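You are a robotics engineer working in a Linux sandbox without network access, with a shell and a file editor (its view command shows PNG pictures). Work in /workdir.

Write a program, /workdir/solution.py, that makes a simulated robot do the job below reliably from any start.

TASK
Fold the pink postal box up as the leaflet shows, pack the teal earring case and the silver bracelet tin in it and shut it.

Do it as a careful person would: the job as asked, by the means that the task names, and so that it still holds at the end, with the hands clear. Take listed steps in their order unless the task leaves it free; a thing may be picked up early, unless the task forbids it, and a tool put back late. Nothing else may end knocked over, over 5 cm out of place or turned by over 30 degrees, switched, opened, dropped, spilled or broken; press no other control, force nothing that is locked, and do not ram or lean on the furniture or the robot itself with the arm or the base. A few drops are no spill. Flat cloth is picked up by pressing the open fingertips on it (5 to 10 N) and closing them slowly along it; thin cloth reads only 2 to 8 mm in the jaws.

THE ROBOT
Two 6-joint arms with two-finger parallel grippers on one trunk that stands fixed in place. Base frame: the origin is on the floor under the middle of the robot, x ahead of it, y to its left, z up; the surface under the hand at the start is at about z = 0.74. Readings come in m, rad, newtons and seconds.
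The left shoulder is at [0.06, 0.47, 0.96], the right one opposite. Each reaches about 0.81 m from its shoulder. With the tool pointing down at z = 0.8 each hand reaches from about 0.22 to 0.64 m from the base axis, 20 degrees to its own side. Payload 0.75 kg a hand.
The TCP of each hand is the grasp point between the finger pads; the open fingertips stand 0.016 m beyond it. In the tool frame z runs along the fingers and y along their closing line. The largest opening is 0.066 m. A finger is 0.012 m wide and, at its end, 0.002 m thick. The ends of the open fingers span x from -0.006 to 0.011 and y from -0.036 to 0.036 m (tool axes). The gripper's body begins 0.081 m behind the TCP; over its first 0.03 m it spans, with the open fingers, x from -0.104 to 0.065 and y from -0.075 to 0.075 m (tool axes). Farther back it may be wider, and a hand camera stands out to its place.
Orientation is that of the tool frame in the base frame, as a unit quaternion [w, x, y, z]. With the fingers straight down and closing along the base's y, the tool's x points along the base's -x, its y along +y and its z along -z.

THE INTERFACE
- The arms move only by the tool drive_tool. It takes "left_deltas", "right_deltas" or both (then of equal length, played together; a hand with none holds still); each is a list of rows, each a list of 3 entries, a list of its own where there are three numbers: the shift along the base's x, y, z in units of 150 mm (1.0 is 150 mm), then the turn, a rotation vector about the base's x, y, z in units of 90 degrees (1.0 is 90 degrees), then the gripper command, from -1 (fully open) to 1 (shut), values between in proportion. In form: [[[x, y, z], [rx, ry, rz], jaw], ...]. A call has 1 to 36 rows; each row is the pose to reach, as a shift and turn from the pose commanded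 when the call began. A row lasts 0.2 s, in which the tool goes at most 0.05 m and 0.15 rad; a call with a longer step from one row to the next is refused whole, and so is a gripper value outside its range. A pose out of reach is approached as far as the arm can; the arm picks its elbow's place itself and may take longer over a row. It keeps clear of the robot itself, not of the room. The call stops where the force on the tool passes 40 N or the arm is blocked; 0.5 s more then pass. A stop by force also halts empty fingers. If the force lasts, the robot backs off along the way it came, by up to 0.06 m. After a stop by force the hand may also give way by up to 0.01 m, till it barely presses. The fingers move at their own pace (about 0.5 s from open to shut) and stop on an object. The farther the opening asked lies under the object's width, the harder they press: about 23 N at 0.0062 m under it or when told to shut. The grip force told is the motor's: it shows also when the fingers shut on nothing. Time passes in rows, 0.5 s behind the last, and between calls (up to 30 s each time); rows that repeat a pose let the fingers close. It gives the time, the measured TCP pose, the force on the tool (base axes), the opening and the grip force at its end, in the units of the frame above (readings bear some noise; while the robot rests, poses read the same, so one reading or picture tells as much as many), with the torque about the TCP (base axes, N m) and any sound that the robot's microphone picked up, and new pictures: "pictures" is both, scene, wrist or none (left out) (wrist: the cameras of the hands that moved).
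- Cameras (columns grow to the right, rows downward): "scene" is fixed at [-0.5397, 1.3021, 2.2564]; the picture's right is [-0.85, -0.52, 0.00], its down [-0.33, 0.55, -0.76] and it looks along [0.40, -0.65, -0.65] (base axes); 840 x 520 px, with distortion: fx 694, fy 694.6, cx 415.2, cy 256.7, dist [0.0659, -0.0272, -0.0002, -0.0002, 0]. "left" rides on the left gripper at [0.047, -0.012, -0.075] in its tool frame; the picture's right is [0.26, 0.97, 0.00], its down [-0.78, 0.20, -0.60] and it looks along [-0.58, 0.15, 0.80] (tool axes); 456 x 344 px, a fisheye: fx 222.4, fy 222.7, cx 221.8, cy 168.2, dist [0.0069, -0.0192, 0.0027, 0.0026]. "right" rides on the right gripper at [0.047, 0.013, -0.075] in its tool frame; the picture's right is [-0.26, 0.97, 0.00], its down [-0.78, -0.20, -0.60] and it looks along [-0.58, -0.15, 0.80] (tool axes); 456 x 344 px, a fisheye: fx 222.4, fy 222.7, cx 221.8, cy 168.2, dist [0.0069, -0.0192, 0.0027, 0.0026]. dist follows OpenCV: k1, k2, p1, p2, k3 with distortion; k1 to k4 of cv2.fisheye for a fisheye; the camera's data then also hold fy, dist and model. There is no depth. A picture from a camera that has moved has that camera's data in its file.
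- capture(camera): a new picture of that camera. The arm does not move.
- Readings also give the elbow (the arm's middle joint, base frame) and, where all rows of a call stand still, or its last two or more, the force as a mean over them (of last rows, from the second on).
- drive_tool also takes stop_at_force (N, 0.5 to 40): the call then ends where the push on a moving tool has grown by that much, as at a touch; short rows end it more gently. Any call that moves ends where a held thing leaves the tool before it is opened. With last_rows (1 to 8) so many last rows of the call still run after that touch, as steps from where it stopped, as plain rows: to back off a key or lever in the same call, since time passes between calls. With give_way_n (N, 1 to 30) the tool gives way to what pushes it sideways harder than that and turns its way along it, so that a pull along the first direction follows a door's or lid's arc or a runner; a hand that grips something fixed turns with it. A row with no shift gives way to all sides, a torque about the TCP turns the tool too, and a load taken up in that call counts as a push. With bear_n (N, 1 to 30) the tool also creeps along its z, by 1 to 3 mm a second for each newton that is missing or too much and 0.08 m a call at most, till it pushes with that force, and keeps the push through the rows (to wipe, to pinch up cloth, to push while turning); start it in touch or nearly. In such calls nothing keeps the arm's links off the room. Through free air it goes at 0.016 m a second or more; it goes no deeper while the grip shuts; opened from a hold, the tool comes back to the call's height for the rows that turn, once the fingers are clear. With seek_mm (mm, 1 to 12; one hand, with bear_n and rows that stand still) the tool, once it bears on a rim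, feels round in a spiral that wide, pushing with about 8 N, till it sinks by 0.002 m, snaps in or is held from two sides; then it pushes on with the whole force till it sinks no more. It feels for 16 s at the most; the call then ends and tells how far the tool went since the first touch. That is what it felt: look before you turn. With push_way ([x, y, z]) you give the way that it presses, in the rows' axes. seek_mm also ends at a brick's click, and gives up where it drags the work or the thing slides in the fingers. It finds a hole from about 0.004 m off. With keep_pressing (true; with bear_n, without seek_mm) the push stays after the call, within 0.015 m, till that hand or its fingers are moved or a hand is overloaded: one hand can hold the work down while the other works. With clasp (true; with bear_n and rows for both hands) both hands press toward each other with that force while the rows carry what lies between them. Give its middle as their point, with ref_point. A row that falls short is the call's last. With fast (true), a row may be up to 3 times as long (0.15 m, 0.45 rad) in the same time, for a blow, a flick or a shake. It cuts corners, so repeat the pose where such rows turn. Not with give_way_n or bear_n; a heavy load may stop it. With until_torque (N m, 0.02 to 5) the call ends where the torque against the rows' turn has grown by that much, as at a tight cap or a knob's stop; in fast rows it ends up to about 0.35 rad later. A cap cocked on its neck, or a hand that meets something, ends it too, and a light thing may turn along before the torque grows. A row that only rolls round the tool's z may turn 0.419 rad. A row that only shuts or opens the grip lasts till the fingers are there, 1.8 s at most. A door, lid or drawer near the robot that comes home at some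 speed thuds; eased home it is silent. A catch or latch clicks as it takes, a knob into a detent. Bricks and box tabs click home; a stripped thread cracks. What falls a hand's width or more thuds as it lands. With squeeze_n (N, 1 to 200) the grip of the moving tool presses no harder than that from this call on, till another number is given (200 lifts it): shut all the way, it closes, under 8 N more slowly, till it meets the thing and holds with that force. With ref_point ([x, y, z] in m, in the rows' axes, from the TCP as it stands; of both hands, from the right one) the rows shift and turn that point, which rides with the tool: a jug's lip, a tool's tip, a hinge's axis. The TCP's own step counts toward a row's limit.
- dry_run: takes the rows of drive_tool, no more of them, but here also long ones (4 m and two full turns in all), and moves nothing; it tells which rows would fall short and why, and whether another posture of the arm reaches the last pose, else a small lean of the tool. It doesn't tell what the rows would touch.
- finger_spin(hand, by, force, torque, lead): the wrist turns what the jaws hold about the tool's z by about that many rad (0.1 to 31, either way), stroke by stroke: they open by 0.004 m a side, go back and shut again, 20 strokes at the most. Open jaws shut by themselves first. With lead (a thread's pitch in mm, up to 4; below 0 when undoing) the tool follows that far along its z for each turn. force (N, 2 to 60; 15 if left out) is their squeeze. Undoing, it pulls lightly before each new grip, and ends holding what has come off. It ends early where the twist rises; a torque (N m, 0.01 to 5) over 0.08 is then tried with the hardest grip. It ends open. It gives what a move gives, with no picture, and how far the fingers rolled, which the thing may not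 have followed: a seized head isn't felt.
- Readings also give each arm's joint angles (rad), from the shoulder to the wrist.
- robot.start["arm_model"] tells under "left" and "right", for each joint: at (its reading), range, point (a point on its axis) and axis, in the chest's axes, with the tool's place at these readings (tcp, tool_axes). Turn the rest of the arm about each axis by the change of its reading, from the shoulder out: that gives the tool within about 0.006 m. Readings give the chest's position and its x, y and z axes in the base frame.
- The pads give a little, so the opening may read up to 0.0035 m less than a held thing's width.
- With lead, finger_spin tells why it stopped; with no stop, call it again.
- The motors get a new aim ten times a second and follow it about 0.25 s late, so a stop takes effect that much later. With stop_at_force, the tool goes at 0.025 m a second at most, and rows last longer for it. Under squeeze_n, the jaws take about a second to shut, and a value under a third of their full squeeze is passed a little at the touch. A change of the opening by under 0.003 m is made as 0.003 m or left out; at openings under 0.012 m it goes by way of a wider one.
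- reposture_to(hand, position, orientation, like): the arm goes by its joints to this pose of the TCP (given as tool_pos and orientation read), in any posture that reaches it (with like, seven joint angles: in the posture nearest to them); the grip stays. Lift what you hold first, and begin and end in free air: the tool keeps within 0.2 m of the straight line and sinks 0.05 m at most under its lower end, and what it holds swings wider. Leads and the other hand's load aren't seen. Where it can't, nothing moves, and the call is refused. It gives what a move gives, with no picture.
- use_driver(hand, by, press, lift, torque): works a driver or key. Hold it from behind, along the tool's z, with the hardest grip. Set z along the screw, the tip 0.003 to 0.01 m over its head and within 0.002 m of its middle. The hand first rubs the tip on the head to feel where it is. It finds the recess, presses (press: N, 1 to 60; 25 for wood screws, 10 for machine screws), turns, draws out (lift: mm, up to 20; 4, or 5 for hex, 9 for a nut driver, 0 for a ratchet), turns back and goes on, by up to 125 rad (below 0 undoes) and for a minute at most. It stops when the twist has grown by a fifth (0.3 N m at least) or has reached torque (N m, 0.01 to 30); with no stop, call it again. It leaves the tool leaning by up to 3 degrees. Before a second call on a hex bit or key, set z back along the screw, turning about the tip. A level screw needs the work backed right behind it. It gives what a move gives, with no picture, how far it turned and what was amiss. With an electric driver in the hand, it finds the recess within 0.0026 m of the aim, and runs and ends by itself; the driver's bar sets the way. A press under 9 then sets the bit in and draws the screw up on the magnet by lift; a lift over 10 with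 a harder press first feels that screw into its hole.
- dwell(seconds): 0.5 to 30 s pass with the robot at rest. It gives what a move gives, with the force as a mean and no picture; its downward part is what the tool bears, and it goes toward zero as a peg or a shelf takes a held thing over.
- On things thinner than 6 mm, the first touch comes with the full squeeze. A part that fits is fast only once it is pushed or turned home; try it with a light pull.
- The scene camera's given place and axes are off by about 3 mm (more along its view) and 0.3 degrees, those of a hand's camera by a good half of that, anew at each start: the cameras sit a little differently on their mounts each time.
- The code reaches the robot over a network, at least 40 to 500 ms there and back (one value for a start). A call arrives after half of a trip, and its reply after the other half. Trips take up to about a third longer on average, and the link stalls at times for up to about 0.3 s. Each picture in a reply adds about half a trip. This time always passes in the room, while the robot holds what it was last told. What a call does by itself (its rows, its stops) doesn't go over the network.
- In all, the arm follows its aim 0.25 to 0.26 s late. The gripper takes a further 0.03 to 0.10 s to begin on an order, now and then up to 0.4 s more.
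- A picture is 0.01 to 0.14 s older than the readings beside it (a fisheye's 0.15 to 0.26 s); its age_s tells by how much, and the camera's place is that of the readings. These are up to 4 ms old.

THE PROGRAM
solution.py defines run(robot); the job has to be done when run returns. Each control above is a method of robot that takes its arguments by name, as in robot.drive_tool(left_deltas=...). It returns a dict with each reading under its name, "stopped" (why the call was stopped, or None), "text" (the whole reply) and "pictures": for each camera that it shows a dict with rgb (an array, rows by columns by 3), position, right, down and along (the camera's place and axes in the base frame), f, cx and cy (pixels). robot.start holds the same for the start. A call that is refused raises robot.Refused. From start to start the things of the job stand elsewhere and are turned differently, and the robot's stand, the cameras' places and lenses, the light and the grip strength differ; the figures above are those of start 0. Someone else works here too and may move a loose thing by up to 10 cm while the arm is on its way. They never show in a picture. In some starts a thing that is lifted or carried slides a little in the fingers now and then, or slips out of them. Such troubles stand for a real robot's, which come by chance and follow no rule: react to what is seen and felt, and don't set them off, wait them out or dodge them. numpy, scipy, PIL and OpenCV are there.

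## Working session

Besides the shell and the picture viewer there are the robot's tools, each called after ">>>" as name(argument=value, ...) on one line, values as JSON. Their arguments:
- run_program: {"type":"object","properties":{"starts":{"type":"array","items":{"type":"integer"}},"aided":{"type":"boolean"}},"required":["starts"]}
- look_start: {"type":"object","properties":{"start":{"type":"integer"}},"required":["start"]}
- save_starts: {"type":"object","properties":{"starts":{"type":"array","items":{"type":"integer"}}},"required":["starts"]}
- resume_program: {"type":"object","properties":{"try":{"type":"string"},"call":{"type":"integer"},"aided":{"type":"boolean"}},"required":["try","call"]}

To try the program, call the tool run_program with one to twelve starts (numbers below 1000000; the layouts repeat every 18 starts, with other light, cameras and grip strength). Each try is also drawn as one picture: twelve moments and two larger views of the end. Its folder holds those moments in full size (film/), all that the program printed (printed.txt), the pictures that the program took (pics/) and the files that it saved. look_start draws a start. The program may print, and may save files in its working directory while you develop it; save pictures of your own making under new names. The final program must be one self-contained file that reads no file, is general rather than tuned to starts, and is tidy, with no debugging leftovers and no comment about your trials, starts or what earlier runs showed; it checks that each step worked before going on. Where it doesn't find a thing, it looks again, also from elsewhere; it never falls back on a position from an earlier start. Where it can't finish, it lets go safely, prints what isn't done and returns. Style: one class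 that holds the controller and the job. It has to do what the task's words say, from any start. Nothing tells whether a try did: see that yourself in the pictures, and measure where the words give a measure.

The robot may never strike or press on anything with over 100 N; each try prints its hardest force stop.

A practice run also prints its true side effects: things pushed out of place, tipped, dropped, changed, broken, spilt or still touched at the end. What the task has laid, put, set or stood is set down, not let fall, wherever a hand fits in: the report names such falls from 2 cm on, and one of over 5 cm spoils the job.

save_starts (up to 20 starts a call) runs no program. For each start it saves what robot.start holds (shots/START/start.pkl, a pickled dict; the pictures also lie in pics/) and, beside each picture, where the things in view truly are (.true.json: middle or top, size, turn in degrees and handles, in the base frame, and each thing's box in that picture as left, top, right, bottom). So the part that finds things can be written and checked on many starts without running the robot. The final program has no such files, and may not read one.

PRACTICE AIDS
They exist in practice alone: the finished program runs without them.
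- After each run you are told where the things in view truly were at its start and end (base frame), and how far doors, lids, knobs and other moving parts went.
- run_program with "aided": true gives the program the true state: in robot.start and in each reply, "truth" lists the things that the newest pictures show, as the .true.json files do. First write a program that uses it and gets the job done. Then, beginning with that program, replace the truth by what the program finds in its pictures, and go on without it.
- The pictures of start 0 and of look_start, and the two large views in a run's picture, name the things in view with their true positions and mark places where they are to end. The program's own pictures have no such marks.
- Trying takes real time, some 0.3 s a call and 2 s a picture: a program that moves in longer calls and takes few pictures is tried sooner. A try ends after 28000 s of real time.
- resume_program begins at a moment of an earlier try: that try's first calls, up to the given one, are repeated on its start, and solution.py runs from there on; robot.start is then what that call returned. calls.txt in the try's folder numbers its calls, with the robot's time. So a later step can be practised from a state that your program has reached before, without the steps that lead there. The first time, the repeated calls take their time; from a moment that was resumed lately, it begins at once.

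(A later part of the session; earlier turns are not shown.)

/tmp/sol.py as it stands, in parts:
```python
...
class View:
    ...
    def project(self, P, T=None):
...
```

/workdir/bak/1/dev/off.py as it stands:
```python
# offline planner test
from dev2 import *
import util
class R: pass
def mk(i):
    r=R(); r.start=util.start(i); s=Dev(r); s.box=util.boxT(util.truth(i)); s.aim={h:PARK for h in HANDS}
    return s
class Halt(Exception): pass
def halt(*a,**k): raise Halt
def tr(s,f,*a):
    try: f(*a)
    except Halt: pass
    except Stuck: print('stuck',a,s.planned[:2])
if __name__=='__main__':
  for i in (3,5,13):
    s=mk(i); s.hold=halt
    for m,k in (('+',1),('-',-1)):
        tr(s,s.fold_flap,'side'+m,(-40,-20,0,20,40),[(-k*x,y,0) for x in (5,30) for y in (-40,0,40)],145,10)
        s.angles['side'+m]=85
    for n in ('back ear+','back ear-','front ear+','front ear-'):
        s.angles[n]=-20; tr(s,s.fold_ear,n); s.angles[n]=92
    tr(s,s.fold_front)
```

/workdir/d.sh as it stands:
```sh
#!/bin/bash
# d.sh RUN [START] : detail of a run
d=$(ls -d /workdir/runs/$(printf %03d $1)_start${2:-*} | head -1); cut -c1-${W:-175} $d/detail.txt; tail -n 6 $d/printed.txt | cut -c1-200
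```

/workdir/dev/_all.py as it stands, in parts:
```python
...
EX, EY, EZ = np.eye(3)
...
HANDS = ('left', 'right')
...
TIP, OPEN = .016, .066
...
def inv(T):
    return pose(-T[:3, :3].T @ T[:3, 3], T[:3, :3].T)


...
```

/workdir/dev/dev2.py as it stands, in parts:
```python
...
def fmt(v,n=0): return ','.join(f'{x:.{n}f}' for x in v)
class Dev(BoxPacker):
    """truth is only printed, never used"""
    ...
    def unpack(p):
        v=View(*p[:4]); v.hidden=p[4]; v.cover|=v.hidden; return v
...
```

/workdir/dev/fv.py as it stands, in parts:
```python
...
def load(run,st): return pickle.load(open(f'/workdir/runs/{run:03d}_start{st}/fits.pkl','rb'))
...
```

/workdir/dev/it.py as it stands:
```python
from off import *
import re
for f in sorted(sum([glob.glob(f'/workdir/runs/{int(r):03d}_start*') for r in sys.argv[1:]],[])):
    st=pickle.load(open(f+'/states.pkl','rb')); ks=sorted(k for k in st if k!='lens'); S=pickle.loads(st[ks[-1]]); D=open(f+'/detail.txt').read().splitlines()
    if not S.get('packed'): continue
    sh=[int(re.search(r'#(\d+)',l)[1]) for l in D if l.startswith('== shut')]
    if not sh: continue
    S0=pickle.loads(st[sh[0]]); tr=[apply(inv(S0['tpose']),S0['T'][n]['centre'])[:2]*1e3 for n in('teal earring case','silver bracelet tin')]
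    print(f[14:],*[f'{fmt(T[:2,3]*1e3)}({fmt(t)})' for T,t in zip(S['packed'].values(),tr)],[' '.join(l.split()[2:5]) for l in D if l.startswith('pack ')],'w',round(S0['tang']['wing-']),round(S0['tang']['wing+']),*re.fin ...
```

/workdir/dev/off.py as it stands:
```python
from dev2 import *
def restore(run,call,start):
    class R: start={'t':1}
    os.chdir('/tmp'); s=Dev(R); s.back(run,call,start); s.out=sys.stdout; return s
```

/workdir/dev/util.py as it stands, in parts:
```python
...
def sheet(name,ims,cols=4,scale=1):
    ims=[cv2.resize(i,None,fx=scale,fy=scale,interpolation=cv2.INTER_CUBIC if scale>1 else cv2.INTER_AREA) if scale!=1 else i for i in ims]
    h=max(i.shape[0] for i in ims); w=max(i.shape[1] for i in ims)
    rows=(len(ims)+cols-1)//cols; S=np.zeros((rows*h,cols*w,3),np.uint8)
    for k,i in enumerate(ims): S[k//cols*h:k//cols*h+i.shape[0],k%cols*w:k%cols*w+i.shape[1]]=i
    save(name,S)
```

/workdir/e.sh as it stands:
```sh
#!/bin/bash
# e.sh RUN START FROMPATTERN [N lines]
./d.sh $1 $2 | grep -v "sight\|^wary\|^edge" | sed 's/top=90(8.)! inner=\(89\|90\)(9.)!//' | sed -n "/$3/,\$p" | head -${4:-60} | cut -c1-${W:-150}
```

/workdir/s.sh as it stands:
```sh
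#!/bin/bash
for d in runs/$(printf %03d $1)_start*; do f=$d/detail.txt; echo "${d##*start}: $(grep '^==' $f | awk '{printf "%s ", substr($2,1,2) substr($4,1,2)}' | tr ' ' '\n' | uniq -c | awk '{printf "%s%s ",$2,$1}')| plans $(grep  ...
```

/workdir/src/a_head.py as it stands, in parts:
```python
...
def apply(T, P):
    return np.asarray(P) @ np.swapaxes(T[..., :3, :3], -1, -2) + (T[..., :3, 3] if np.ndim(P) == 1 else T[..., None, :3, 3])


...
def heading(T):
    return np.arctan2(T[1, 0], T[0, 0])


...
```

>>> run_program(starts=[40,42,46,48,50,52,53,44], aided=true)

```text
start 40: the program ran to its end; ended at 1622 s after 515 calls; force stops 0; side effects: none; picture: runs/101_start40/film.png
truly, at the start (base frame, m): pink postal box middle [0.321, 0.15, 0.741], turned -161.0 degrees; teal earring case middle [0.659, -0.179, 0.757], turned 65.0 degrees; pink postal box inside top [0.322, 0.148, 0.743], turned -161.0 degrees; silver bracelet tin middle [0.583, -0.132, 0.757], turned 59.0 degrees; pink postal box front wall middle [0.292, 0.235, 0.741], turned to -0.0 degrees (shut 90.0, open 0.0); pink postal box left front ear middle [0.402, 0.27, 0.741], turned to -0.0 degrees (shut 90.0, open 0.0); pink postal box left side middle [0.431, 0.188, 0.741], turned to -0.0 degrees (shut 90.0, open 0.0); pink postal box wall top middle [0.281, 0.266, 0.741], turned to -0.0 degrees (shut 90.0, open 0.0); pink postal box inner wall middle [0.271, 0.296, 0.741], turned to -0.0 degrees (shut 90.0, open 0.0); pink postal box left back ear middle [0.459, 0.105, 0.741], turned to 0.0 degrees (shut 90.0, open 0.0); pink postal box back wall middle [0.351, 0.064, 0.741], turned to -0.0 degrees (shut 90.0, open 0.0); pink postal box right front ear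 middle [0.184, 0.195, 0.741], turned to -0.0 degrees (shut 90.0, open 0.0); pink postal box right side middle [0.212, 0.112, 0.741], turned to -0.0 degrees (shut 90.0, open 0.0); leaflet middle [0.592, 0.387, 0.873], turned -34.0 degrees; pink postal box right back ear middle [0.241, 0.029, 0.741], turned to 0.0 degrees (shut 90.0, open 0.0); pink postal box lid middle [0.379, -0.017, 0.741], turned to -0.0 degrees (shut 90.0, open 0.0)
truly, at the end (base frame, m): pink postal box inside top [0.324, 0.074, 0.743], turned -148.0 degrees; leaflet middle [0.592, 0.387, 0.873], turned -34.0 degrees; pink postal box wall top middle [0.292, 0.125, 0.8], turned to 75.1 degrees (shut 90.0, open 0.0); pink postal box front wall middle [0.291, 0.128, 0.771], turned to 89.8 degrees (shut 90.0, open 0.0); pink postal box inner wall middle [0.294, 0.122, 0.773], turned to 105.0 degrees (shut 90.0, open 0.0); pink postal box left side middle [0.396, 0.12, 0.771], turned to 90.9 degrees (shut 90.0, open 0.0); pink postal box left lid wing middle [0.395, 0.113, 0.775], turned to 93.0 degrees (shut 90.0, open 0.0); pink postal box lid middle [0.327, 0.069, 0.796], turned to 95.1 degrees (shut 90.0, open 0.0)
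truly, parts that move: pink postal box front wall turns from 90 (shut) to 0 (open) degrees: -0 at the start, -0.2 to 90.5 on the way, 89.8 at the end; pink postal box left front ear turns from 90 (shut) to 0 (open) degrees: -0 at the start, -53.4 to 153 on the way, 89.6 at the end; pink postal box left side turns from 90 (shut) to 0 (open) degrees: -0 at the start, -0 to 153.6 on the way, 90.9 at the end; pink postal box wall top turns from 90 (shut) to 0 (open) degrees: -0 at the start, -1.5 to 80.5 on the way, 75.1 at the end; pink postal box inner wall turns from 90 (shut) to 0 (open) degrees: -0 at the start, -1.7 to 135.4 on the way, 105 at the end; pink postal box left back ear turns from 90 (shut) to 0 (open) degrees: 0 at the start, -53.4 to 153.8 on the way, 89.5 at the end; pink postal box back wall turns from 90 (shut) to 0 (open) degrees: -0 at the start, -1 to 90.5 on the way, 88.1 at the end; pink postal box right front ear turns from 90 (shut) to 0 (open) degrees: -0 at the start, -52.9 to 152.5 on the way, 89.6 at the end
The box is folded, packed and shut.

start 42: the program ran to its end; ended at 1640 s after 583 calls; force stops 1, the hardest at 40 N; side effects: none; picture: runs/101_start42/film.png
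truly, at the start (base frame, m): pink postal box middle [0.3, 0.159, 0.741], turned -137.0 degrees; teal earring case middle [0.567, -0.157, 0.757], turned -50.0 degrees; pink postal box inside top [0.301, 0.157, 0.743], turned -137.0 degrees; silver bracelet tin middle [0.642, -0.107, 0.757], turned -56.0 degrees; pink postal box left side middle [0.384, 0.238, 0.741], turned to -0.0 degrees (shut 90.0, open 0.0); pink postal box left back ear middle [0.444, 0.174, 0.741], turned to 0.0 degrees (shut 90.0, open 0.0); pink postal box back wall middle [0.362, 0.093, 0.741], turned to -0.0 degrees (shut 90.0, open 0.0); pink postal box left front ear middle [0.324, 0.302, 0.741], turned to -0.0 degrees (shut 90.0, open 0.0); pink postal box front wall middle [0.238, 0.225, 0.741], turned to -0.0 degrees (shut 90.0, open 0.0); pink postal box left lid wing middle [0.498, 0.099, 0.741], turned to 0.0 degrees (shut 90.0, open 0.0); pink postal box wall top middle [0.215, 0.248, 0.741], turned to -0.0 degrees (shut 90.0, open 0.0); pink postal box lid middle [0.421, 0.031, 0.741], turned to -0.0 degrees (shut 90.0, open 0.0); pink postal box right side middle [0.216, 0.079, 0.741], turned to -0.0 degrees (shut 90.0, open 0.0); pink postal box inner wall middle [0.193, 0.271, 0.741], turned to -0.0 degrees (shut 90.0, open 0.0); pink postal box right back ear middle [0.276, 0.016, 0.741], turned to 0.0 degrees (shut 90.0, open 0.0); pink postal box right front ear middle [0.156, 0.143, 0.741], turned to -0.0 degrees (shut 90.0, open 0.0)
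truly, at the end (base frame, m): pink postal box inside top [0.307, 0.097, 0.743], turned -147.0 degrees; pink postal box wall top middle [0.274, 0.148, 0.8], turned to 81.6 degrees (shut 90.0, open 0.0); pink postal box front wall middle [0.272, 0.151, 0.771], turned to 89.6 degrees (shut 90.0, open 0.0); pink postal box inner wall middle [0.276, 0.145, 0.772], turned to 97.6 degrees (shut 90.0, open 0.0); pink postal box lid flap middle [0.279, 0.141, 0.768], turned to 84.5 degrees (shut 90.0, open 0.0); pink postal box left side middle [0.378, 0.146, 0.771], turned to 90.3 degrees (shut 90.0, open 0.0); pink postal box left lid wing middle [0.376, 0.137, 0.775], turned to 96.7 degrees (shut 90.0, open 0.0); pink postal box lid middle [0.31, 0.093, 0.796], turned to 95.3 degrees (shut 90.0, open 0.0)
truly, parts that move: pink postal box left side turns from 90 (shut) to 0 (open) degrees: -0 at the start, -0 to 154.6 on the way, 90.3 at the end; pink postal box left back ear turns from 90 (shut) to 0 (open) degrees: 0 at the start, -56.9 to 157.2 on the way, 89.5 at the end; pink postal box back wall turns from 90 (shut) to 0 (open) degrees: -0 at the start, -0.7 to 90.5 on the way, 88 at the end; pink postal box left front ear turns from 90 (shut) to 0 (open) degrees: -0 at the start, -78.7 to 152.6 on the way, 89.6 at the end; pink postal box front wall turns from 90 (shut) to 0 (open) degrees: -0 at the start, -0.1 to 90.5 on the way, 89.6 at the end; pink postal box left lid wing turns from 90 (shut) to 0 (open) degrees: 0 at the start, -0.4 to 170.9 on the way, 96.7 at the end; pink postal box wall top turns from 90 (shut) to 0 (open) degrees: -0 at the start, -0 to 97.3 on the way, 81.6 at the end; pink postal box lid turns from 90 (shut) to 0 (open) degrees: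 -0 at the start, -0.2 to 95.4 on the way, 95.3 at the end
turning an ear in: the box is not where it was
locking the inner wall: stopped in row 2 (left hand): the force on the tool passed its limit at 40 N (the readings are from after the stop); the commanded pose is now the measured one
packing the bracelet tin: the bracelet tin is not where it was
The box is folded, packed and shut.

start 46: the program ran to its end; ended at 1779 s after 527 calls; force stops 0; side effects: none; picture: runs/101_start46/film.png
truly, at the start (base frame, m): pink postal box middle [0.374, 0.208, 0.741], turned -169.0 degrees; teal earring case middle [0.648, -0.132, 0.757], turned 81.0 degrees; pink postal box inside top [0.374, 0.207, 0.743], turned -169.0 degrees; silver bracelet tin middle [0.562, -0.108, 0.757], turned 75.0 degrees; pink postal box back wall middle [0.392, 0.119, 0.741], turned to -0.0 degrees (shut 90.0, open 0.0); pink postal box front wall middle [0.356, 0.297, 0.741], turned to -0.0 degrees (shut 90.0, open 0.0); pink postal box right side middle [0.26, 0.185, 0.741], turned to -0.0 degrees (shut 90.0, open 0.0); pink postal box left side middle [0.487, 0.231, 0.741], turned to -0.0 degrees (shut 90.0, open 0.0); pink postal box wall top middle [0.35, 0.329, 0.741], turned to -0.0 degrees (shut 90.0, open 0.0); pink postal box right back ear middle [0.278, 0.1, 0.741], turned to 0.0 degrees (shut 90.0, open 0.0); pink postal box left back ear middle [0.504, 0.145, 0.741], turned to 0.0 degrees (shut 90.0, open 0.0); pink postal box right front ear middle [0.243, 0.271, 0.741], turned to -0.0 degrees (shut 90.0, open 0.0); pink postal box left front ear middle [0.47, 0.317, 0.741], turned to -0.0 degrees (shut 90.0, open 0.0); pink postal box lid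 middle [0.408, 0.035, 0.741], turned to -0.0 degrees (shut 90.0, open 0.0); pink postal box inner wall middle [0.343, 0.36, 0.741], turned to -0.0 degrees (shut 90.0, open 0.0); pink postal box right lid wing middle [0.308, 0.012, 0.741], turned to 0.0 degrees (shut 90.0, open 0.0)
truly, at the end (base frame, m): pink postal box inside top [0.325, 0.136, 0.743], turned -160.0 degrees; pink postal box wall top middle [0.305, 0.192, 0.8], turned to 81.9 degrees (shut 90.0, open 0.0); pink postal box front wall middle [0.304, 0.195, 0.771], turned to 89.6 degrees (shut 90.0, open 0.0); pink postal box inner wall middle [0.306, 0.189, 0.772], turned to 97.3 degrees (shut 90.0, open 0.0); pink postal box lid flap middle [0.308, 0.184, 0.768], turned to 84.5 degrees (shut 90.0, open 0.0); pink postal box lid middle [0.327, 0.131, 0.796], turned to 95.3 degrees (shut 90.0, open 0.0); leaflet middle [0.628, 0.37, 0.873], turned -62.0 degrees; pink postal box left side middle [0.406, 0.167, 0.771], turned to 90.5 degrees (shut 90.0, open 0.0); pink postal box left lid wing middle [0.402, 0.16, 0.775], turned to 95.5 degrees (shut 90.0, open 0.0); pink postal box right lid wing middle [0.254, 0.106, 0.776], turned to 102.9 degrees (shut 90.0, open 0.0); pink postal box right side middle [0.244, 0.107, 0.771], turned to 89.9 degrees (shut 90.0, open 0.0)
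truly, parts that move: pink postal box back wall turns from 90 (shut) to 0 (open) degrees: -0 at the start, -0.9 to 90.5 on the way, 88.1 at the end; pink postal box front wall turns from 90 (shut) to 0 (open) degrees: -0 at the start, -0.1 to 90.4 on the way, 89.6 at the end; pink postal box right side turns from 90 (shut) to 0 (open) degrees: -0 at the start, -0 to 154 on the way, 89.9 at the end; pink postal box left side turns from 90 (shut) to 0 (open) degrees: -0 at the start, -0 to 158.6 on the way, 90.5 at the end; pink postal box wall top turns from 90 (shut) to 0 (open) degrees: -0 at the start, -0 to 97.6 on the way, 81.9 at the end; pink postal box right back ear turns from 90 (shut) to 0 (open) degrees: 0 at the start, -54.6 to 153 on the way, 89.5 at the end; pink postal box left back ear turns from 90 (shut) to 0 (open) degrees: 0 at the start, -69.7 to 152.3 on the way, 89.5 at the end; pink postal box right front ear turns from 90 (shut) to 0 (open) degrees: -0 at the start, -54.6 to 154 on the way, 89.6 at the end
The box is folded, packed and shut.

start 48: the program ran to its end; ended at 1606 s after 546 calls; force stops 0; side effects: none; picture: runs/101_start48/film.png
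truly, at the start (base frame, m): pink postal box middle [0.322, 0.154, 0.741], turned -112.0 degrees; teal earring case middle [0.597, -0.185, 0.757], turned -98.0 degrees; pink postal box inside top [0.324, 0.154, 0.743], turned -112.0 degrees; silver bracelet tin middle [0.685, -0.207, 0.757], turned -104.0 degrees; pink postal box front wall middle [0.238, 0.188, 0.741], turned to -0.0 degrees (shut 90.0, open 0.0); pink postal box back wall middle [0.407, 0.121, 0.741], turned to -0.0 degrees (shut 90.0, open 0.0); pink postal box left side middle [0.365, 0.262, 0.741], turned to -0.0 degrees (shut 90.0, open 0.0); pink postal box wall top middle [0.208, 0.2, 0.741], turned to -0.0 degrees (shut 90.0, open 0.0); pink postal box right side middle [0.28, 0.047, 0.741], turned to -0.0 degrees (shut 90.0, open 0.0); pink postal box left front ear middle [0.283, 0.294, 0.741], turned to -0.0 degrees (shut 90.0, open 0.0); pink postal box left back ear middle [0.446, 0.23, 0.741], turned to 0.0 degrees (shut 90.0, open 0.0); pink postal box right lid wing middle [0.451, -0.007, 0.741], turned to 0.0 degrees (shut 90.0, open 0.0); pink postal box right front ear middle [0.198, 0.079, 0.741], turned to -0.0 degrees (shut 90.0, open 0.0); pink postal box right back ear middle [0.361, 0.015, 0.741], turned to 0.0 degrees (shut 90.0, open 0.0); pink postal box inner wall middle [0.178, 0.211, 0.741], turned to -0.0 degrees (shut 90.0, open 0.0); pink postal box lid middle [0.486, 0.09, 0.741], turned to -0.0 degrees (shut 90.0, open 0.0)
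truly, at the end (base frame, m): leaflet middle [0.568, 0.332, 0.873], turned -32.0 degrees; pink postal box wall top middle [0.378, 0.086, 0.8], turned to 81.9 degrees (shut 90.0, open 0.0)
truly, parts that move: pink postal box front wall turns from 90 (shut) to 0 (open) degrees: -0 at the start, -0.1 to 90.5 on the way, 89.6 at the end; pink postal box back wall turns from 90 (shut) to 0 (open) degrees: -0 at the start, -0.7 to 90.5 on the way, 88 at the end; pink postal box left side turns from 90 (shut) to 0 (open) degrees: -0 at the start, -0 to 151.4 on the way, 89.9 at the end; pink postal box wall top turns from 90 (shut) to 0 (open) degrees: -0 at the start, -0 to 98.4 on the way, 81.9 at the end; pink postal box right side turns from 90 (shut) to 0 (open) degrees: -0 at the start, -0 to 151.3 on the way, 89.9 at the end; pink postal box left front ear turns from 90 (shut) to 0 (open) degrees: -0 at the start, -45.5 to 152.7 on the way, 89.6 at the end; pink postal box left back ear turns from 90 (shut) to 0 (open) degrees: 0 at the start, -45.5 to 154.7 on the way, 89.5 at the end; pink postal box right lid wing turns from 90 (shut) to 0 (open) degrees: 0 at the start, 0 to 167 on the way, 93.8 at the end
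packing the earring case: the box is not where it was
The box is folded, packed and shut.

start 50: the program ran to its end; ended at 1620 s after 525 calls; force stops 0; side effects: none; picture: runs/101_start50/film.png
truly, at the start (base frame, m): pink postal box middle [0.341, 0.102, 0.741], turned -156.0 degrees; teal earring case middle [0.666, -0.165, 0.757], turned 180.0 degrees; pink postal box inside top [0.342, 0.101, 0.743], turned -156.0 degrees; silver bracelet tin middle [0.656, -0.255, 0.757], turned 174.0 degrees; pink postal box left side middle [0.446, 0.15, 0.741], turned to -0.0 degrees (shut 90.0, open 0.0); pink postal box left front ear middle [0.41, 0.23, 0.741], turned to -0.0 degrees (shut 90.0, open 0.0); pink postal box front wall middle [0.303, 0.185, 0.741], turned to -0.0 degrees (shut 90.0, open 0.0); pink postal box wall top middle [0.29, 0.214, 0.741], turned to -0.0 degrees (shut 90.0, open 0.0); pink postal box left back ear middle [0.482, 0.07, 0.741], turned to 0.0 degrees (shut 90.0, open 0.0); pink postal box inner wall middle [0.277, 0.243, 0.741], turned to -0.0 degrees (shut 90.0, open 0.0); pink postal box back wall middle [0.378, 0.02, 0.741], turned to -0.0 degrees (shut 90.0, open 0.0); pink postal box lid flap middle [0.447, -0.132, 0.741], turned to -0.0 degrees (shut 90.0, open 0.0); pink postal box right lid wing middle [0.322, -0.103, 0.741], turned to 0.0 degrees (shut 90.0, open 0.0); pink postal box right side middle [0.236, 0.054, 0.741], turned to -0.0 degrees (shut 90.0, open 0.0); pink postal box right front ear middle [0.199, 0.134, 0.741], turned to -0.0 degrees (shut 90.0, open 0.0); leaflet middle [0.572, 0.36, 0.873], turned -41.0 degrees
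truly, at the end (base frame, m): pink postal box inside top [0.345, 0.072, 0.743], turned -151.0 degrees; leaflet middle [0.572, 0.36, 0.873], turned -41.0 degrees; pink postal box wall top middle [0.316, 0.124, 0.8], turned to 80.9 degrees (shut 90.0, open 0.0); pink postal box front wall middle [0.315, 0.127, 0.771], turned to 89.6 degrees (shut 90.0, open 0.0); pink postal box inner wall middle [0.318, 0.121, 0.772], turned to 98.3 degrees (shut 90.0, open 0.0); pink postal box lid flap middle [0.32, 0.117, 0.768], turned to 84.5 degrees (shut 90.0, open 0.0)
truly, parts that move: pink postal box left side turns from 90 (shut) to 0 (open) degrees: -0 at the start, -0 to 158.1 on the way, 91.1 at the end; pink postal box left front ear turns from 90 (shut) to 0 (open) degrees: -0 at the start, -69.1 to 154.3 on the way, 89.6 at the end; pink postal box front wall turns from 90 (shut) to 0 (open) degrees: -0 at the start, -0.1 to 90.5 on the way, 89.6 at the end; pink postal box wall top turns from 90 (shut) to 0 (open) degrees: -0 at the start, -0 to 97.3 on the way, 80.9 at the end; pink postal box left back ear turns from 90 (shut) to 0 (open) degrees: 0 at the start, -69 to 156.9 on the way, 89.5 at the end; pink postal box inner wall turns from 90 (shut) to 0 (open) degrees: -0 at the start, -0 to 109.8 on the way, 98.3 at the end; pink postal box back wall turns from 90 (shut) to 0 (open) degrees: -0 at the start, -0.7 to 90.5 on the way, 88.1 at the end; pink postal box lid flap turns from 90 (shut) to 0 (open) degrees: -0 at the start, -0 to 110 on the way, 84.5 at the end
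The box is folded, packed and shut.

start 52: the program ran to its end; ended at 1768 s after 553 calls; force stops 0; side effects: none; picture: runs/101_start52/film.png
truly, at the start (base frame, m): pink postal box middle [0.349, 0.157, 0.741], turned -136.0 degrees; teal earring case middle [0.57, -0.121, 0.757], turned -69.0 degrees; pink postal box inside top [0.35, 0.156, 0.743], turned -136.0 degrees; silver bracelet tin middle [0.657, -0.098, 0.757], turned -75.0 degrees; pink postal box back wall middle [0.412, 0.092, 0.741], turned to -0.0 degrees (shut 90.0, open 0.0); pink postal box left side middle [0.433, 0.238, 0.741], turned to -0.0 degrees (shut 90.0, open 0.0); pink postal box front wall middle [0.286, 0.223, 0.741], turned to -0.0 degrees (shut 90.0, open 0.0); pink postal box left back ear middle [0.493, 0.174, 0.741], turned to 0.0 degrees (shut 90.0, open 0.0); pink postal box left front ear middle [0.372, 0.301, 0.741], turned to -0.0 degrees (shut 90.0, open 0.0); pink postal box wall top middle [0.264, 0.246, 0.741], turned to -0.0 degrees (shut 90.0, open 0.0); pink postal box right side middle [0.266, 0.077, 0.741], turned to -0.0 degrees (shut 90.0, open 0.0); pink postal box right back ear middle [0.327, 0.014, 0.741], turned to 0.0 degrees (shut 90.0, open 0.0); pink postal box lid middle [0.472, 0.03, 0.741], turned to -0.0 degrees (shut 90.0, open 0.0); pink postal box inner wall middle [0.242, 0.269, 0.741], turned to -0.0 degrees (shut 90.0, open 0.0); pink postal box right front ear middle [0.205, 0.14, 0.741], turned to -0.0 degrees (shut 90.0, open 0.0); pink postal box left lid wing middle [0.548, 0.1, 0.741], turned to 0.0 degrees (shut 90.0, open 0.0)
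truly, at the end (base frame, m): pink postal box middle [0.349, 0.113, 0.741], turned -138.0 degrees; pink postal box inside top [0.35, 0.111, 0.743], turned -138.0 degrees; pink postal box wall top middle [0.31, 0.156, 0.8], turned to 81.5 degrees (shut 90.0, open 0.0); pink postal box front wall middle [0.308, 0.158, 0.771], turned to 89.6 degrees (shut 90.0, open 0.0); pink postal box inner wall middle [0.313, 0.153, 0.772], turned to 97.7 degrees (shut 90.0, open 0.0); pink postal box lid flap middle [0.316, 0.15, 0.768], turned to 84.5 degrees (shut 90.0, open 0.0); pink postal box left side middle [0.413, 0.171, 0.771], turned to 89.9 degrees (shut 90.0, open 0.0); pink postal box left lid wing middle [0.411, 0.162, 0.775], turned to 99.6 degrees (shut 90.0, open 0.0); pink postal box lid middle [0.354, 0.108, 0.796], turned to 95.3 degrees (shut 90.0, open 0.0)
truly, parts that move: pink postal box back wall turns from 90 (shut) to 0 (open) degrees: -0 at the start, -0.7 to 90.5 on the way, 88 at the end; pink postal box left side turns from 90 (shut) to 0 (open) degrees: -0 at the start, -0 to 158.4 on the way, 89.9 at the end; pink postal box front wall turns from 90 (shut) to 0 (open) degrees: -0 at the start, -0.1 to 90.5 on the way, 89.6 at the end; pink postal box left back ear turns from 90 (shut) to 0 (open) degrees: 0 at the start, -68.5 to 156.9 on the way, 89.5 at the end; pink postal box left front ear turns from 90 (shut) to 0 (open) degrees: -0 at the start, -69.2 to 154.7 on the way, 89.6 at the end; pink postal box wall top turns from 90 (shut) to 0 (open) degrees: -0 at the start, -0.1 to 97.6 on the way, 81.5 at the end; pink postal box right side turns from 90 (shut) to 0 (open) degrees: -0 at the start, -0 to 155.5 on the way, 89.8 at the end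; pink postal box right back ear turns from 90 (shut) to 0 (open) degrees: 0 at the start, -59.6 to 156.3 on the way, 89.5 at the end
The box is folded, packed and shut.

start 53: the program ran to its end; ended at 1591 s after 549 calls; force stops 0; side effects: none; picture: runs/101_start53/film.png
truly, at the start (base frame, m): pink postal box middle [0.305, 0.269, 0.741], turned -158.0 degrees; teal earring case middle [0.579, -0.133, 0.757], turned -24.0 degrees; pink postal box inside top [0.306, 0.267, 0.743], turned -158.0 degrees; silver bracelet tin middle [0.625, -0.055, 0.757], turned -30.0 degrees; leaflet middle [0.53, 0.446, 0.873], turned -32.0 degrees; pink postal box left side middle [0.412, 0.313, 0.741], turned to -0.0 degrees (shut 90.0, open 0.0); pink postal box lid flap middle [0.403, 0.031, 0.741], turned to -0.0 degrees (shut 90.0, open 0.0); pink postal box left front ear middle [0.379, 0.394, 0.741], turned to -0.0 degrees (shut 90.0, open 0.0); pink postal box left back ear middle [0.445, 0.231, 0.741], turned to 0.0 degrees (shut 90.0, open 0.0); grey order pad middle [0.602, -0.094, 0.744], turned -30.0 degrees; pink postal box right lid wing middle [0.278, 0.064, 0.741], turned to 0.0 degrees (shut 90.0, open 0.0); pink postal box lid middle [0.372, 0.106, 0.741], turned to -0.0 degrees (shut 90.0, open 0.0); pink postal box front wall middle [0.271, 0.353, 0.741], turned to -0.0 degrees (shut 90.0, open 0.0); pink postal box left lid wing middle [0.468, 0.142, 0.741], turned to 0.0 degrees (shut 90.0, open 0.0); pink postal box back wall middle [0.339, 0.185, 0.741], turned to -0.0 degrees (shut 90.0, open 0.0); pink postal box wall top middle [0.258, 0.383, 0.741], turned to -0.0 degrees (shut 90.0, open 0.0)
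truly, at the end (base frame, m): pink postal box inside top [0.313, 0.095, 0.743], turned -143.0 degrees; leaflet middle [0.53, 0.446, 0.873], turned -32.0 degrees; pink postal box left front ear middle [0.323, 0.177, 0.771], turned to 89.6 degrees (shut 90.0, open 0.0); pink postal box wall top middle [0.277, 0.143, 0.8], turned to 83.0 degrees (shut 90.0, open 0.0); pink postal box front wall middle [0.275, 0.146, 0.771], turned to 89.6 degrees (shut 90.0, open 0.0); pink postal box inner wall middle [0.279, 0.14, 0.772], turned to 96.3 degrees (shut 90.0, open 0.0); pink postal box left side middle [0.381, 0.148, 0.771], turned to 89.9 degrees (shut 90.0, open 0.0); pink postal box left lid wing middle [0.38, 0.14, 0.775], turned to 94.4 degrees (shut 90.0, open 0.0); pink postal box lid flap middle [0.282, 0.136, 0.769], turned to 84.6 degrees (shut 90.0, open 0.0); pink postal box lid middle [0.316, 0.091, 0.796], turned to 95.2 degrees (shut 90.0, open 0.0)
truly, parts that move: pink postal box left side turns from 90 (shut) to 0 (open) degrees: -0 at the start, -0 to 151 on the way, 89.9 at the end; pink postal box lid flap turns from 90 (shut) to 0 (open) degrees: -0 at the start, -0 to 112.5 on the way, 84.6 at the end; pink postal box left front ear turns from 90 (shut) to 0 (open) degrees: -0 at the start, -44 to 152.2 on the way, 89.6 at the end; pink postal box left back ear turns from 90 (shut) to 0 (open) degrees: 0 at the start, -43.9 to 155.9 on the way, 89.5 at the end; pink postal box right lid wing turns from 90 (shut) to 0 (open) degrees: 0 at the start, 0 to 170 on the way, 97.7 at the end; pink postal box lid turns from 90 (shut) to 0 (open) degrees: -0 at the start, -0.3 to 95.4 on the way, 95.2 at the end; pink postal box front wall turns from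 90 (shut) to 0 (open) degrees: -0 at the start, -0.1 to 90.5 on the way, 89.6 at the end; pink postal box left lid wing turns from 90 (shut) to 0 (open) degrees: 0 at the start, 0 to 167.3 on the way, 94.4 at the end
turning an ear in: the arm fell short
The box is folded, packed and shut.

start 44: the program ran to its end; ended at 1574 s after 545 calls; force stops 0; side effects: none; picture: runs/101_start44/film.png
truly, at the start (base frame, m): pink postal box middle [0.449, 0.04, 0.741], turned -170.0 degrees; teal earring case middle [0.365, -0.303, 0.757], turned -132.0 degrees; pink postal box inside top [0.45, 0.038, 0.743], turned -170.0 degrees; silver bracelet tin middle [0.426, -0.37, 0.757], turned -138.0 degrees; grey order pad middle [0.395, -0.337, 0.744], turned -138.0 degrees; pink postal box right side middle [0.335, 0.02, 0.741], turned to -0.0 degrees (shut 90.0, open 0.0); pink postal box right front ear middle [0.321, 0.106, 0.741], turned to -0.0 degrees (shut 90.0, open 0.0); pink postal box lid flap middle [0.493, -0.214, 0.741], turned to -0.0 degrees (shut 90.0, open 0.0); pink postal box right back ear middle [0.35, -0.066, 0.741], turned to 0.0 degrees (shut 90.0, open 0.0); pink postal box right lid wing middle [0.378, -0.154, 0.741], turned to 0.0 degrees (shut 90.0, open 0.0); pink postal box front wall middle [0.434, 0.129, 0.741], turned to -0.0 degrees (shut 90.0, open 0.0); pink postal box wall top middle [0.428, 0.161, 0.741], turned to -0.0 degrees (shut 90.0, open 0.0); pink postal box inner wall middle [0.423, 0.192, 0.741], turned to -0.0 degrees (shut 90.0, open 0.0); pink postal box lid middle [0.479, -0.134, 0.741], turned to -0.0 degrees (shut 90.0, open 0.0); pink postal box back wall middle [0.465, -0.05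, 0.741], turned to -0.0 degrees (shut 90.0, open 0.0); pink postal box left lid wing middle [0.581, -0.12, 0.741], turned to 0.0 degrees (shut 90.0, open 0.0)
truly, at the end (base frame, m): pink postal box inside top [0.382, 0.065, 0.743], turned -143.0 degrees; grey order pad middle [0.395, -0.337, 0.744], turned -138.0 degrees; pink postal box wall top middle [0.345, 0.113, 0.8], turned to 81.6 degrees (shut 90.0, open 0.0); pink postal box front wall middle [0.343, 0.116, 0.771], turned to 89.6 degrees (shut 90.0, open 0.0); pink postal box inner wall middle [0.348, 0.11, 0.772], turned to 97.6 degrees (shut 90.0, open 0.0); pink postal box lid flap middle [0.35, 0.106, 0.769], turned to 84.6 degrees (shut 90.0, open 0.0)
truly, parts that move: pink postal box right side turns from 90 (shut) to 0 (open) degrees: -0 at the start, -0 to 151.1 on the way, 89.8 at the end; pink postal box right front ear turns from 90 (shut) to 0 (open) degrees: -0 at the start, -43 to 153.9 on the way, 89.6 at the end; pink postal box lid flap turns from 90 (shut) to 0 (open) degrees: -0 at the start, -0 to 109.2 on the way, 84.6 at the end; pink postal box right back ear turns from 90 (shut) to 0 (open) degrees: 0 at the start, -43 to 157 on the way, 89.5 at the end; pink postal box right lid wing turns from 90 (shut) to 0 (open) degrees: 0 at the start, 0 to 164.4 on the way, 94.7 at the end; pink postal box front wall turns from 90 (shut) to 0 (open) degrees: -0 at the start, -0.1 to 90.4 on the way, 89.6 at the end; pink postal box wall top turns from 90 (shut) to 0 (open) degrees: -0 at the start, -0 to 97.6 on the way, 81.6 at the end; pink postal box inner wall turns from 90 (shut) to 0 (open) degrees: -0 at the start, -0 to 110.2 on the way, 97.6 at the end
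The box is folded, packed and shut.
```

```bash
cd /workdir; ./s.sh 101; grep -H "RECOVER\|route" runs/101_*/detail.txt | cut -c10-200; cd dev; python3 it.py 101
```

```text
40: rasi2 tuea4 liin1 loin1 rawi2 rafl1 raba1 paea1 pabr1 shli1 | plans 3.4 | slides 8 | END 515 t 1622.2 real 865
42: rasi2 tuea5 liin1 loin2 rawi2 rafl1 raba1 paea1 pabr2 shli1 | plans 3.7 3.9 | slides 7 | END 583 t 1639.5 real 963
44: rasi2 tuea5 liin1 loin1 rawi2 rafl1 raba1 paea1 pabr1 shli1 | plans | slides 10 | END 545 t 1574.4 real 920
46: rasi2 tuea4 liin1 loin1 rawi2 rafl1 raba1 paea1 pabr1 shli1 | plans 3.9 3.1 | slides 11 | END 527 t 1779.0 real 985
48: rasi2 tuea4 liin1 loin1 rawi2 rafl1 raba1 paea2 pabr1 shli1 | plans 5.6 3.2 | slides 8 | END 546 t 1605.5 real 946
50: rasi2 tuea4 liin1 loin1 rawi3 rafl1 raba1 paea1 pabr1 shli1 | plans | slides 8 | END 525 t 1620.0 real 873
52: rasi2 tuea4 liin1 loin1 rawi2 rafl1 raba1 paea1 pabr1 shli1 | plans 3.8 3.6 | slides 11 | END 553 t 1767.9 real 979
53: rasi2 tuea4 liin1 loin1 rawi2 rafl1 raba1 paea1 pabr1 shli1 | plans | slides 11 | END 549 t 1591.2 real 888
start40/detail.txt:  route #115 cost 2.6 lack -54,0,12
start42/detail.txt:RECOVER 100 None []
start42/detail.txt:RECOVER 276 None []
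start42/detail.txt:RECOVER 499 None []
start46/detail.txt:  route #175 cost 2.1 lack -63,-2,12
start48/detail.txt:  route #10 cost 7.4 lack 21,-56,-464
start48/detail.txt:RECOVER 399 None []
start53/detail.txt:RECOVER 187 None []
101_start40 -30,3(-28,3) 31,3(31,2) ['right -40 -20', 'right -20 -20'] w 93 99 back=88(88) lid=93(95)
101_start42 31,3(31,4) -31,1(-29,1) ['right -10 -10', 'right -40 -30', 'right 40 20'] w 97 102 back=87(88) lid=95(95)
101_start44 29,3(30,3) -34,6(-33,5) ['right -10 -10', 'right -30 -30'] w 99 95 back=88(88) lid=92(95)
101_start46 -26,6(-25,5) 35,3(35,1) ['right 40 30', 'right -20 -20'] w 96 103 back=88(88) lid=95(95)
101_start48 -28,6(-28,6) 33,2(33,1) ['right -20 -20', 'right 20 20', 'right -30 -20'] w 94 95 back=86(88) lid=92(95)
101_start50 -31,4(-31,4) 29,2(29,1) ['right -40 -30', 'right -20 -20'] w 99 104 back=88(88) lid=92(95)
101_start52 27,3(27,3) -34,6(-32,5) ['right -20 -20', 'right -40 -40'] w 100 99 back=87(88) lid=95(95)
101_start53 -31,3(-30,2) 26,3(26,3) ['right -20 -20', 'right -40 -20'] w 95 98 back=88(88) lid=95(95)
```

```bash
cd /workdir && c() { grep -v "sight\|^wary" runs/101_start$1/detail.txt | grep -B$3 -A$4 "RECOVER $2" | sed 's/top=90(8.)! inner=\(89\|90\)(9.)!//' | cut -c1-170; echo; }; c 42 100 5 5; c 42 276 12 14; c 42 499 5 4;  c 48 399 9 5; c 53 187 8 5; ./e.sh 101 40 "== locking" 16
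```

```text
  inspect #97  sh 0.80 n 374 err 5,-2,0,0.6 eF+=-38(-29)!
plan left 0.4 at 0.36,0.13,55
  stroke 0,0,8,-1 hold -25,-29 z 0.4,0.1,-0.9
  look #100 r sh 0.01 n 2 err -95,-62,-0,124.0 
other #100 0.07 423 [ 0.128 -0.082]
RECOVER 100 None []
off #102 left 1 [0.6 0.5 1.  1.  1.  1.  1.  1.  1.  1.  2.  2.  2.  2.  2.  2.  2.  2. ]
off #103 right 0 [0.  0.6 4.  4.2 4.1 1.5 1.  1.  1.  1.  5.  5.2 5.1 2.1 2.  2.  2.  2. ]
  inspect #110  sh 0.24 n 133 err -4,-16,0,173.0 s+=91(88) eF+=-37(-22)! eF-=-30(-40)!
  inspect #114  sh 0.20 n 105 err 0,49,0,176.6 eF+=-38(-22)! eF-=-29(-40)!
  inspect #118  sh 0.85 n 434 err -3,4,0,0.4 eF-=-38(-40)

  stroke 0,10,15,-1 hold -0,25 z 0.2,-0.1,-1.0
  look #231 l sh 0.94 n 124 err 0,5,-1,0.0 
  look #234 r sh 0.66 n 61 err 3,5,-0,0.6 
edge #239 [-1.9 -2.5] 9
  look #242 r sh 0.69 n 42 err 4,5,-0,0.6 top=10(7) inner=10(14)
  inspect #248  sh 0.89 n 522 err 1,5,0,0.6 top=10(7) inner=10(14)
== locking the inner wall #248 t=766 real=478
plan right 1.8 at 0.44,-0.02,327
  stroke 30,0,20,-1 hold 0,34 z 0.1,-0.6,-0.8
  look #249 l sh 0.91 n 138 err 1,5,-1,0.6 
  look #254 r sh 0.73 n 163 err 2,5,-0,0.8 
   >> 276 stopped in row 2 (left hand): the force on the tool passed its limit at 40 N (the readings are from after the stop); the commanded pose is now the mea
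RECOVER 276 None []
off #279 right 0 [ 0.   0.5  1.9  5.6 10.   2.3  1.   1.   1.   1.   5.1  9.3 15.4 14.2  2.3  2.   2.   2.2]
off #280 left 0 [0.  0.5 4.  1.  1.1 1.  1.  1.1 7.5 4.9 5.6 2.  2.1 2.3 2.3 2.2 7.3 7. ]
  inspect #288  sh 0.79 n 478 err 2,4,0,0.6 front=42(50)! top=86(54)! inner=86(47)!
== locking the inner wall #288 t=840 real=523
plan right 3.7 at 0.43,-0.02,327
  stroke 15,0,30,-1 hold 1,27 z 0.1,-0.6,-0.8
  look #289 l sh 0.72 n 159 err 1,4,-1,0.5 
  look #293 r sh 0.42 n 94 err 4,11,1,0.8 
other #293 0.19 -150 [-0.013 -0.007]
  stroke 2 hold -65,-60 z 0.2,0.0,-1.0
  look #311 l sh 0.68 n 108 err 1,4,0,0.2 
   >> 321 heard: click, click
  inspect #329  sh 0.84 n 375 err 1,5,0,0.8 
== raising a wing #329 t=933 real=568

  locate #496  tin 0.31 at 0.646,-0.100 err 4,7,-34
  locate #497  tin 0.38 at 0.647,-0.101 err 5,6,-34
plan right 0.1 at 0.32,0.09,214
pack #497 right -40 -30 0 0.3969840845211999
  locate #499  tin 0.28 at 0.641,-0.100 err -1,7,-34
RECOVER 499 None []
off #501 left 1 [0.7 0.5 1.  1.  1.  1.  1.  1.  1.  1.  2.  2.  2.  2.  2.  2.  2.  2. ]
off #502 right 0 [0.  0.5 4.1 4.1 4.  1.  1.  1.  1.  1.1 5.1 5.2 5.  2.  2.1 2.5 2.2 2. ]
  inspect #509  sh 0.84 n 622 err -4,0,0,0.7  lid=-3(0)
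== packing the bracelet tin #509 t=1453 real=874

  inspect #388  sh 0.84 n 690 err 6,-4,0,0.4  back=33(32) lid=-1(0) flap=50(51)
== packing the earring case #388 t=1202 real=761
  locate #389 case 0.59 at 0.592,-0.179 err -5,6,0
  locate #389  tin 0.62 at 0.680,-0.201 err -5,6,14
plan right 0.0 at 0.39,-0.00,188
pack #389 right -20 -20 0 0.029887054829142116
  locate #392 case 0.65 at 0.591,-0.180 err -6,5,0
  look #399 r sh 0.03 n 28 err -10,13,-0,4.7 
other #399 0.76 159 [-0.02  0.02]
RECOVER 399 None []
off #401 left 1 [0.9 0.5 1.  1.  1.  1.  1.  1.  1.  1.  2.  2.  2.  2.  2.  2.  2.  2. ]
  inspect #416  sh 0.88 n 445 err 8,-6,0,-0.1 
== packing the earring case #416 t=1276 real=788
  locate #418 case 0.60 at 0.592,-0.179 err -4,6,1
  locate #418  tin 0.58 at 0.680,-0.202 err -4,5,14

slide #162 left 0.0 by 0.02,-0.00,0
  look #164 l sh 0.82 n 101 err 2,1,-1,-0.6 
  inspect #172  sh 0.85 n 452 err -0,-2,0,-0.0 
plan right 1.7 at 0.38,0.06,57
  stroke 0,0,16,1 hold 50,-0 z -0.1,0.2,-1.0
  look #173 l sh 0.95 n 97 err 1,-2,0,-0.2 
  look #177 r sh 0.94 n 47 err -2,-1,0,-0.2 
   >> 187 right hand out of reach, approached as far as the arm can: row 1 (row 1: the arm would meet the other arm; short by 0.01 m and 0.07 rad)
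RECOVER 187 None []
off #190 right 0 [ 0.4  4.2 19.7 28.3 20.9  3.8  1.1  1.   1.4  4.5 23.3 22.7  8.3  2.2  2.6  2.   2.1  6.2]
off #191 left 0 [ 0.   0.6  1.   1.   1.   1.   6.3 10.5  6.3  1.1  2.2  2.3  2.5  2.   2.6  5.7  2.5  3.8]
  inspect #198  sh 0.91 n 448 err 0,-1,0,-0.2 eB-=94(91)
== turning an ear in #198 t=610 real=363
plan right 2.4 at 0.38,0.06,55

== locking the inner wall #241 t=811 real=446
plan right 3.4 at 0.40,0.03,317
  stroke 15,0,30,-1 hold 1,28 z 0.1,-0.7,-0.7
  look #242 l sh 0.93 n 161 err -2,-3,-0,0.2 
  look #246 r sh 0.85 n 191 err -2,0,0,-0.3 
  stroke 0 hold -65,-55 z 0.2,0.0,-1.0
  look #271 l sh 0.95 n 78 err -1,-3,0,-0.1 
   >> 281 heard: click, click
  inspect #288  sh 0.82 n 471 err -1,-3,0,0.1 
== raising a wing #288 t=914 real=498
slide #288 right 0.1 by -0.10,0.03,-24
  look #290 r sh 0.71 n 38 err -2,-1,0,0.1 
  inspect #299  sh 0.80 n 512 err -0,-4,0,0.2 top=90(79)! inner=90(100)!
plan left 0.5 at 0.31,0.06,294
  stroke -20,10,-15,-1 hold 49,141 z -0.4,0.4,-0.8
  look #301 r sh 0.82 n 121 err -1,-3,-2,0.1 
```

```bash
cd /workdir && python3 - <<'EOF'
import sys; sys.path.insert(0,'dev')
from dev2 import *
for run,st,rng in((101,42,range(92,102)),(101,42,range(268,279)),(101,48,range(388,400))):
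    log,_=pickle.load(open(f'runs/{run}_start{st}/log.pkl','rb'))
    for name,_,r,x in log[1:]:
        if x['n'] in rng and name!='capture':
            B=x['tpose']; 
            print(x['n'],name[:5],'box',fmt(B[:2,3]*1e3),round(np.degrees(heading(B))),*[h[0]+' '+fmt(apply(inv(B)@x['tool'][h],EZ*TIP)*1e3)+' F '+fmt(B[:3,:3].T@r[h+'_contact_force'])+f" w{r[h+'_grip_width']*1e3:.0f}" for h in HANDS], *([f"{k}={x['tang'][k]:.0f}" for k in('front','top','inner')] if rng[0]>200 and st==42 else []))
    print()
EOF
ls runs/101_start42/pics | sed -n '1,3p'; ls runs/101_start42/pics | grep "^49[5-9]\|^09[5-9]\|^100"; cat dev/sh.py
```

```text
92 drive box 360,129 54 l -84,-7,28 F -3,-6,-2 w2 r -468,-274,324 F -1,2,-1 w66
93 drive box 360,129 54 l -84,-6,100 F -0,-2,-1 w40 r -468,-274,324 F 1,1,-0 w66
94 drive box 360,129 54 l -60,3,133 F 0,1,-0 w66 r -468,-274,324 F -1,1,-0 w66
95 drive box 360,129 54 l -60,3,134 F 0,0,-1 w66 r -89,-104,49 F -6,1,1 w66
98 drive box 360,129 54 l 198,221,327 F -1,1,0 w66 r -89,-104,50 F -4,1,1 w66
99 drive box 397,-11 -67 l -434,78,327 F -1,-2,-1 w66 r -37,-70,176 F 6,-7,-1 w2
100 drive box 455,62 -70 l -390,-25,327 F 1,-2,0 w66 r -59,-67,84 F 3,-4,1 w2
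101 repos box 455,62 -70 l -390,-25,327 F 0,-0,-0 w66 r -59,-67,84 F 2,-3,1 w2

268 drive box 433,-24 -33 l 2,40,2 F 2,-0,19 w0 r 33,-40,66 F -3,-11,3 w50 front=90 top=31 inner=34
269 drive box 433,-24 -33 l 2,40,2 F 6,-1,18 w0 r 33,-41,69 F 2,8,0 w39 front=90 top=29 inner=33
270 drive box 434,-24 -33 l 2,40,2 F 6,-1,18 w0 r 33,-47,71 F 2,8,1 w26 front=90 top=25 inner=28
271 drive box 434,-24 -33 l 2,40,2 F 6,-1,19 w0 r 34,-47,61 F -3,-3,12 w26 front=89 top=43 inner=36
272 drive box 434,-24 -33 l 2,40,2 F 5,-1,19 w0 r 34,-50,46 F -1,-2,9 w25 front=88 top=92 inner=33
273 drive box 434,-24 -33 l 2,40,2 F 4,-1,18 w0 r 33,-44,40 F -2,-8,8 w28 front=89 top=97 inner=34
274 drive box 434,-24 -33 l 2,40,2 F 5,-1,18 w0 r 32,-44,18 F -3,-9,4 w28 front=89 top=97 inner=60
275 drive box 433,-24 -33 l 1,39,3 F 3,-1,20 w0 r 32,-49,21 F -2,-7,-4 w16 front=89 top=77 inner=94
276 drive box 431,-26 -34 l 2,42,3 F -6,-0,1 w0 r 34,-45,17 F 4,12,-3 w25 front=88 top=78 inner=83
277 repos box 430,-26 -34 l 0,43,3 F -7,1,-1 w0 r 34,-45,17 F 3,11,-2 w24 front=89 top=80 inner=82
278 repos box 430,-26 -34 l 1,43,3 F -7,0,-0 w0 r 34,-45,17 F -3,-5,-1 w24 front=89 top=80 inner=81

389 drive box 401,-6 -172 l 104,109,152 F -0,0,-1 w66 r -200,250,204 F 4,2,-1 w66
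390 drive box 401,-6 -172 l 45,-442,324 F -4,2,4 w66 r -201,250,204 F 3,1,-1 w66
391 drive box 401,-6 -172 l 49,-445,324 F 2,1,-0 w66 r -201,250,204 F 3,1,-1 w66
392 drive box 401,-6 -172 l 49,-445,324 F 1,0,1 w66 r -167,188,85 F 6,2,-1 w66
393 drive box 401,-6 -172 l 48,-445,324 F 1,0,-0 w66 r -166,188,43 F 8,3,2 w66
394 drive box 401,-6 -172 l 48,-445,324 F 1,-1,-1 w66 r -169,188,37 F -5,-2,-0 w66
395 drive box 401,-6 -172 l 48,-445,324 F 1,1,-1 w66 r -169,189,40 F -4,-1,0 w66
396 drive box 401,-6 -172 l 48,-445,324 F 2,-0,0 w66 r -166,190,15 F 10,3,2 w66
397 drive box 401,-6 -172 l 48,-445,324 F 2,1,-0 w66 r -167,190,16 F 2,0,1 w53
398 drive box 401,-6 -172 l 48,-445,324 F 1,-0,0 w66 r -166,190,50 F -1,-1,-2 w53
399 drive box 384,11 -177 l 65,-422,324 F 2,-1,1 w66 r -49,13,119 F 0,-1,-1 w53

000_left.json
000_left.png
000_right.json
495_left.json
495_left.png
496_right.json
496_right.png
499_left.json
499_left.png
import sys,cv2,numpy as np,util
ims=[]
for f in sys.argv[2:]:
    im=cv2.imread(f)[...,::-1].copy(); im=cv2.resize(im,(456,344)); cv2.putText(im,f.split('/')[-1][:-4],(4,16),0,.55,(255,255,0),1,cv2.LINE_AA); ims.append(im)
util.sheet('viz',ims,cols=int(sys.argv[1]),scale=.8)
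```

```bash
cd /workdir && grep -h "locate.* tin" runs/101_*/detail.txt runs/09[013]_*/detail.txt | awk '{print $4}' | sort -n | head -12 | tr '\n' ' '; echo; grep "locate" runs/101_start42/detail.txt; ls runs/101_start42/pics | grep png | tail -32 | tr '\n' ' '; cd dev; python3 - <<'EOF'
from dev2 import *
import util
F=[f for f in pickle.load(open('../runs/101_start42/fits.pkl','rb')) if f['what']=='locate' and 'tin' in f['name']]
ims=[]
for f in F[1:7]:
    v=Dev.unpack(f['views'][0]); im=v.pic['rgb'].copy()
    for uv in v.project(apply(f['T'],CIRCLE*.028+EZ*.026)): cv2.circle(im,(int(uv[0]),int(uv[1])),1,(0,255,0),-1)
    cv2.putText(im,f"{f['n']} {f['contrast']:.2f}",(4,16),0,.55,(255,255,0),1); ims.append(im)
util.sheet('viz',ims,cols=3,scale=.8)
EOF
```

```text
0.10 0.11 0.13 0.14 0.15 0.17 0.18 0.20 0.21 0.21 0.22 0.22 
  locate #471 case 0.72 at 0.573,-0.152 err 6,5,0
  locate #471  tin 0.35 at 0.646,-0.102 err 4,5,-34
  locate #473 case 0.75 at 0.575,-0.152 err 8,5,2
  locate #489 case 0.68 at 0.292,0.070 err 2,3,1
  locate #489  tin 0.20 at 0.432,-0.221 err -210,-114,-34
  locate #495  tin 0.33 at 0.647,-0.099 err 5,8,-34
  locate #496  tin 0.31 at 0.646,-0.100 err 4,7,-34
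  locate #497  tin 0.38 at 0.647,-0.101 err 5,6,-34
  locate #499  tin 0.28 at 0.641,-0.100 err -1,7,-34
  locate #510  tin 0.37 at 0.648,-0.099 err 6,8,-34
  locate #512  tin 0.37 at 0.648,-0.099 err 6,8,-34
  locate #528  tin 0.86 at 0.339,0.109 err 2,4,37
499_left.png 507_left.png 508_right.png 509_left.png 514_right.png 525_left.png 526_right.png 528_right.png 530_right.png 538_right.png 546_left.png 550_left.png 551_right.png 553_right.png 554_right.png 555_right.png 557_right.png 566_left.png 567_right.png 568_right.png 570_right.png 578_right.png 587_left.png 590_left.png 591_right.png 592_left.png 610_left.png 612_left.png 627_left.png 629_left.png 640_left.png 641_right.png 
```

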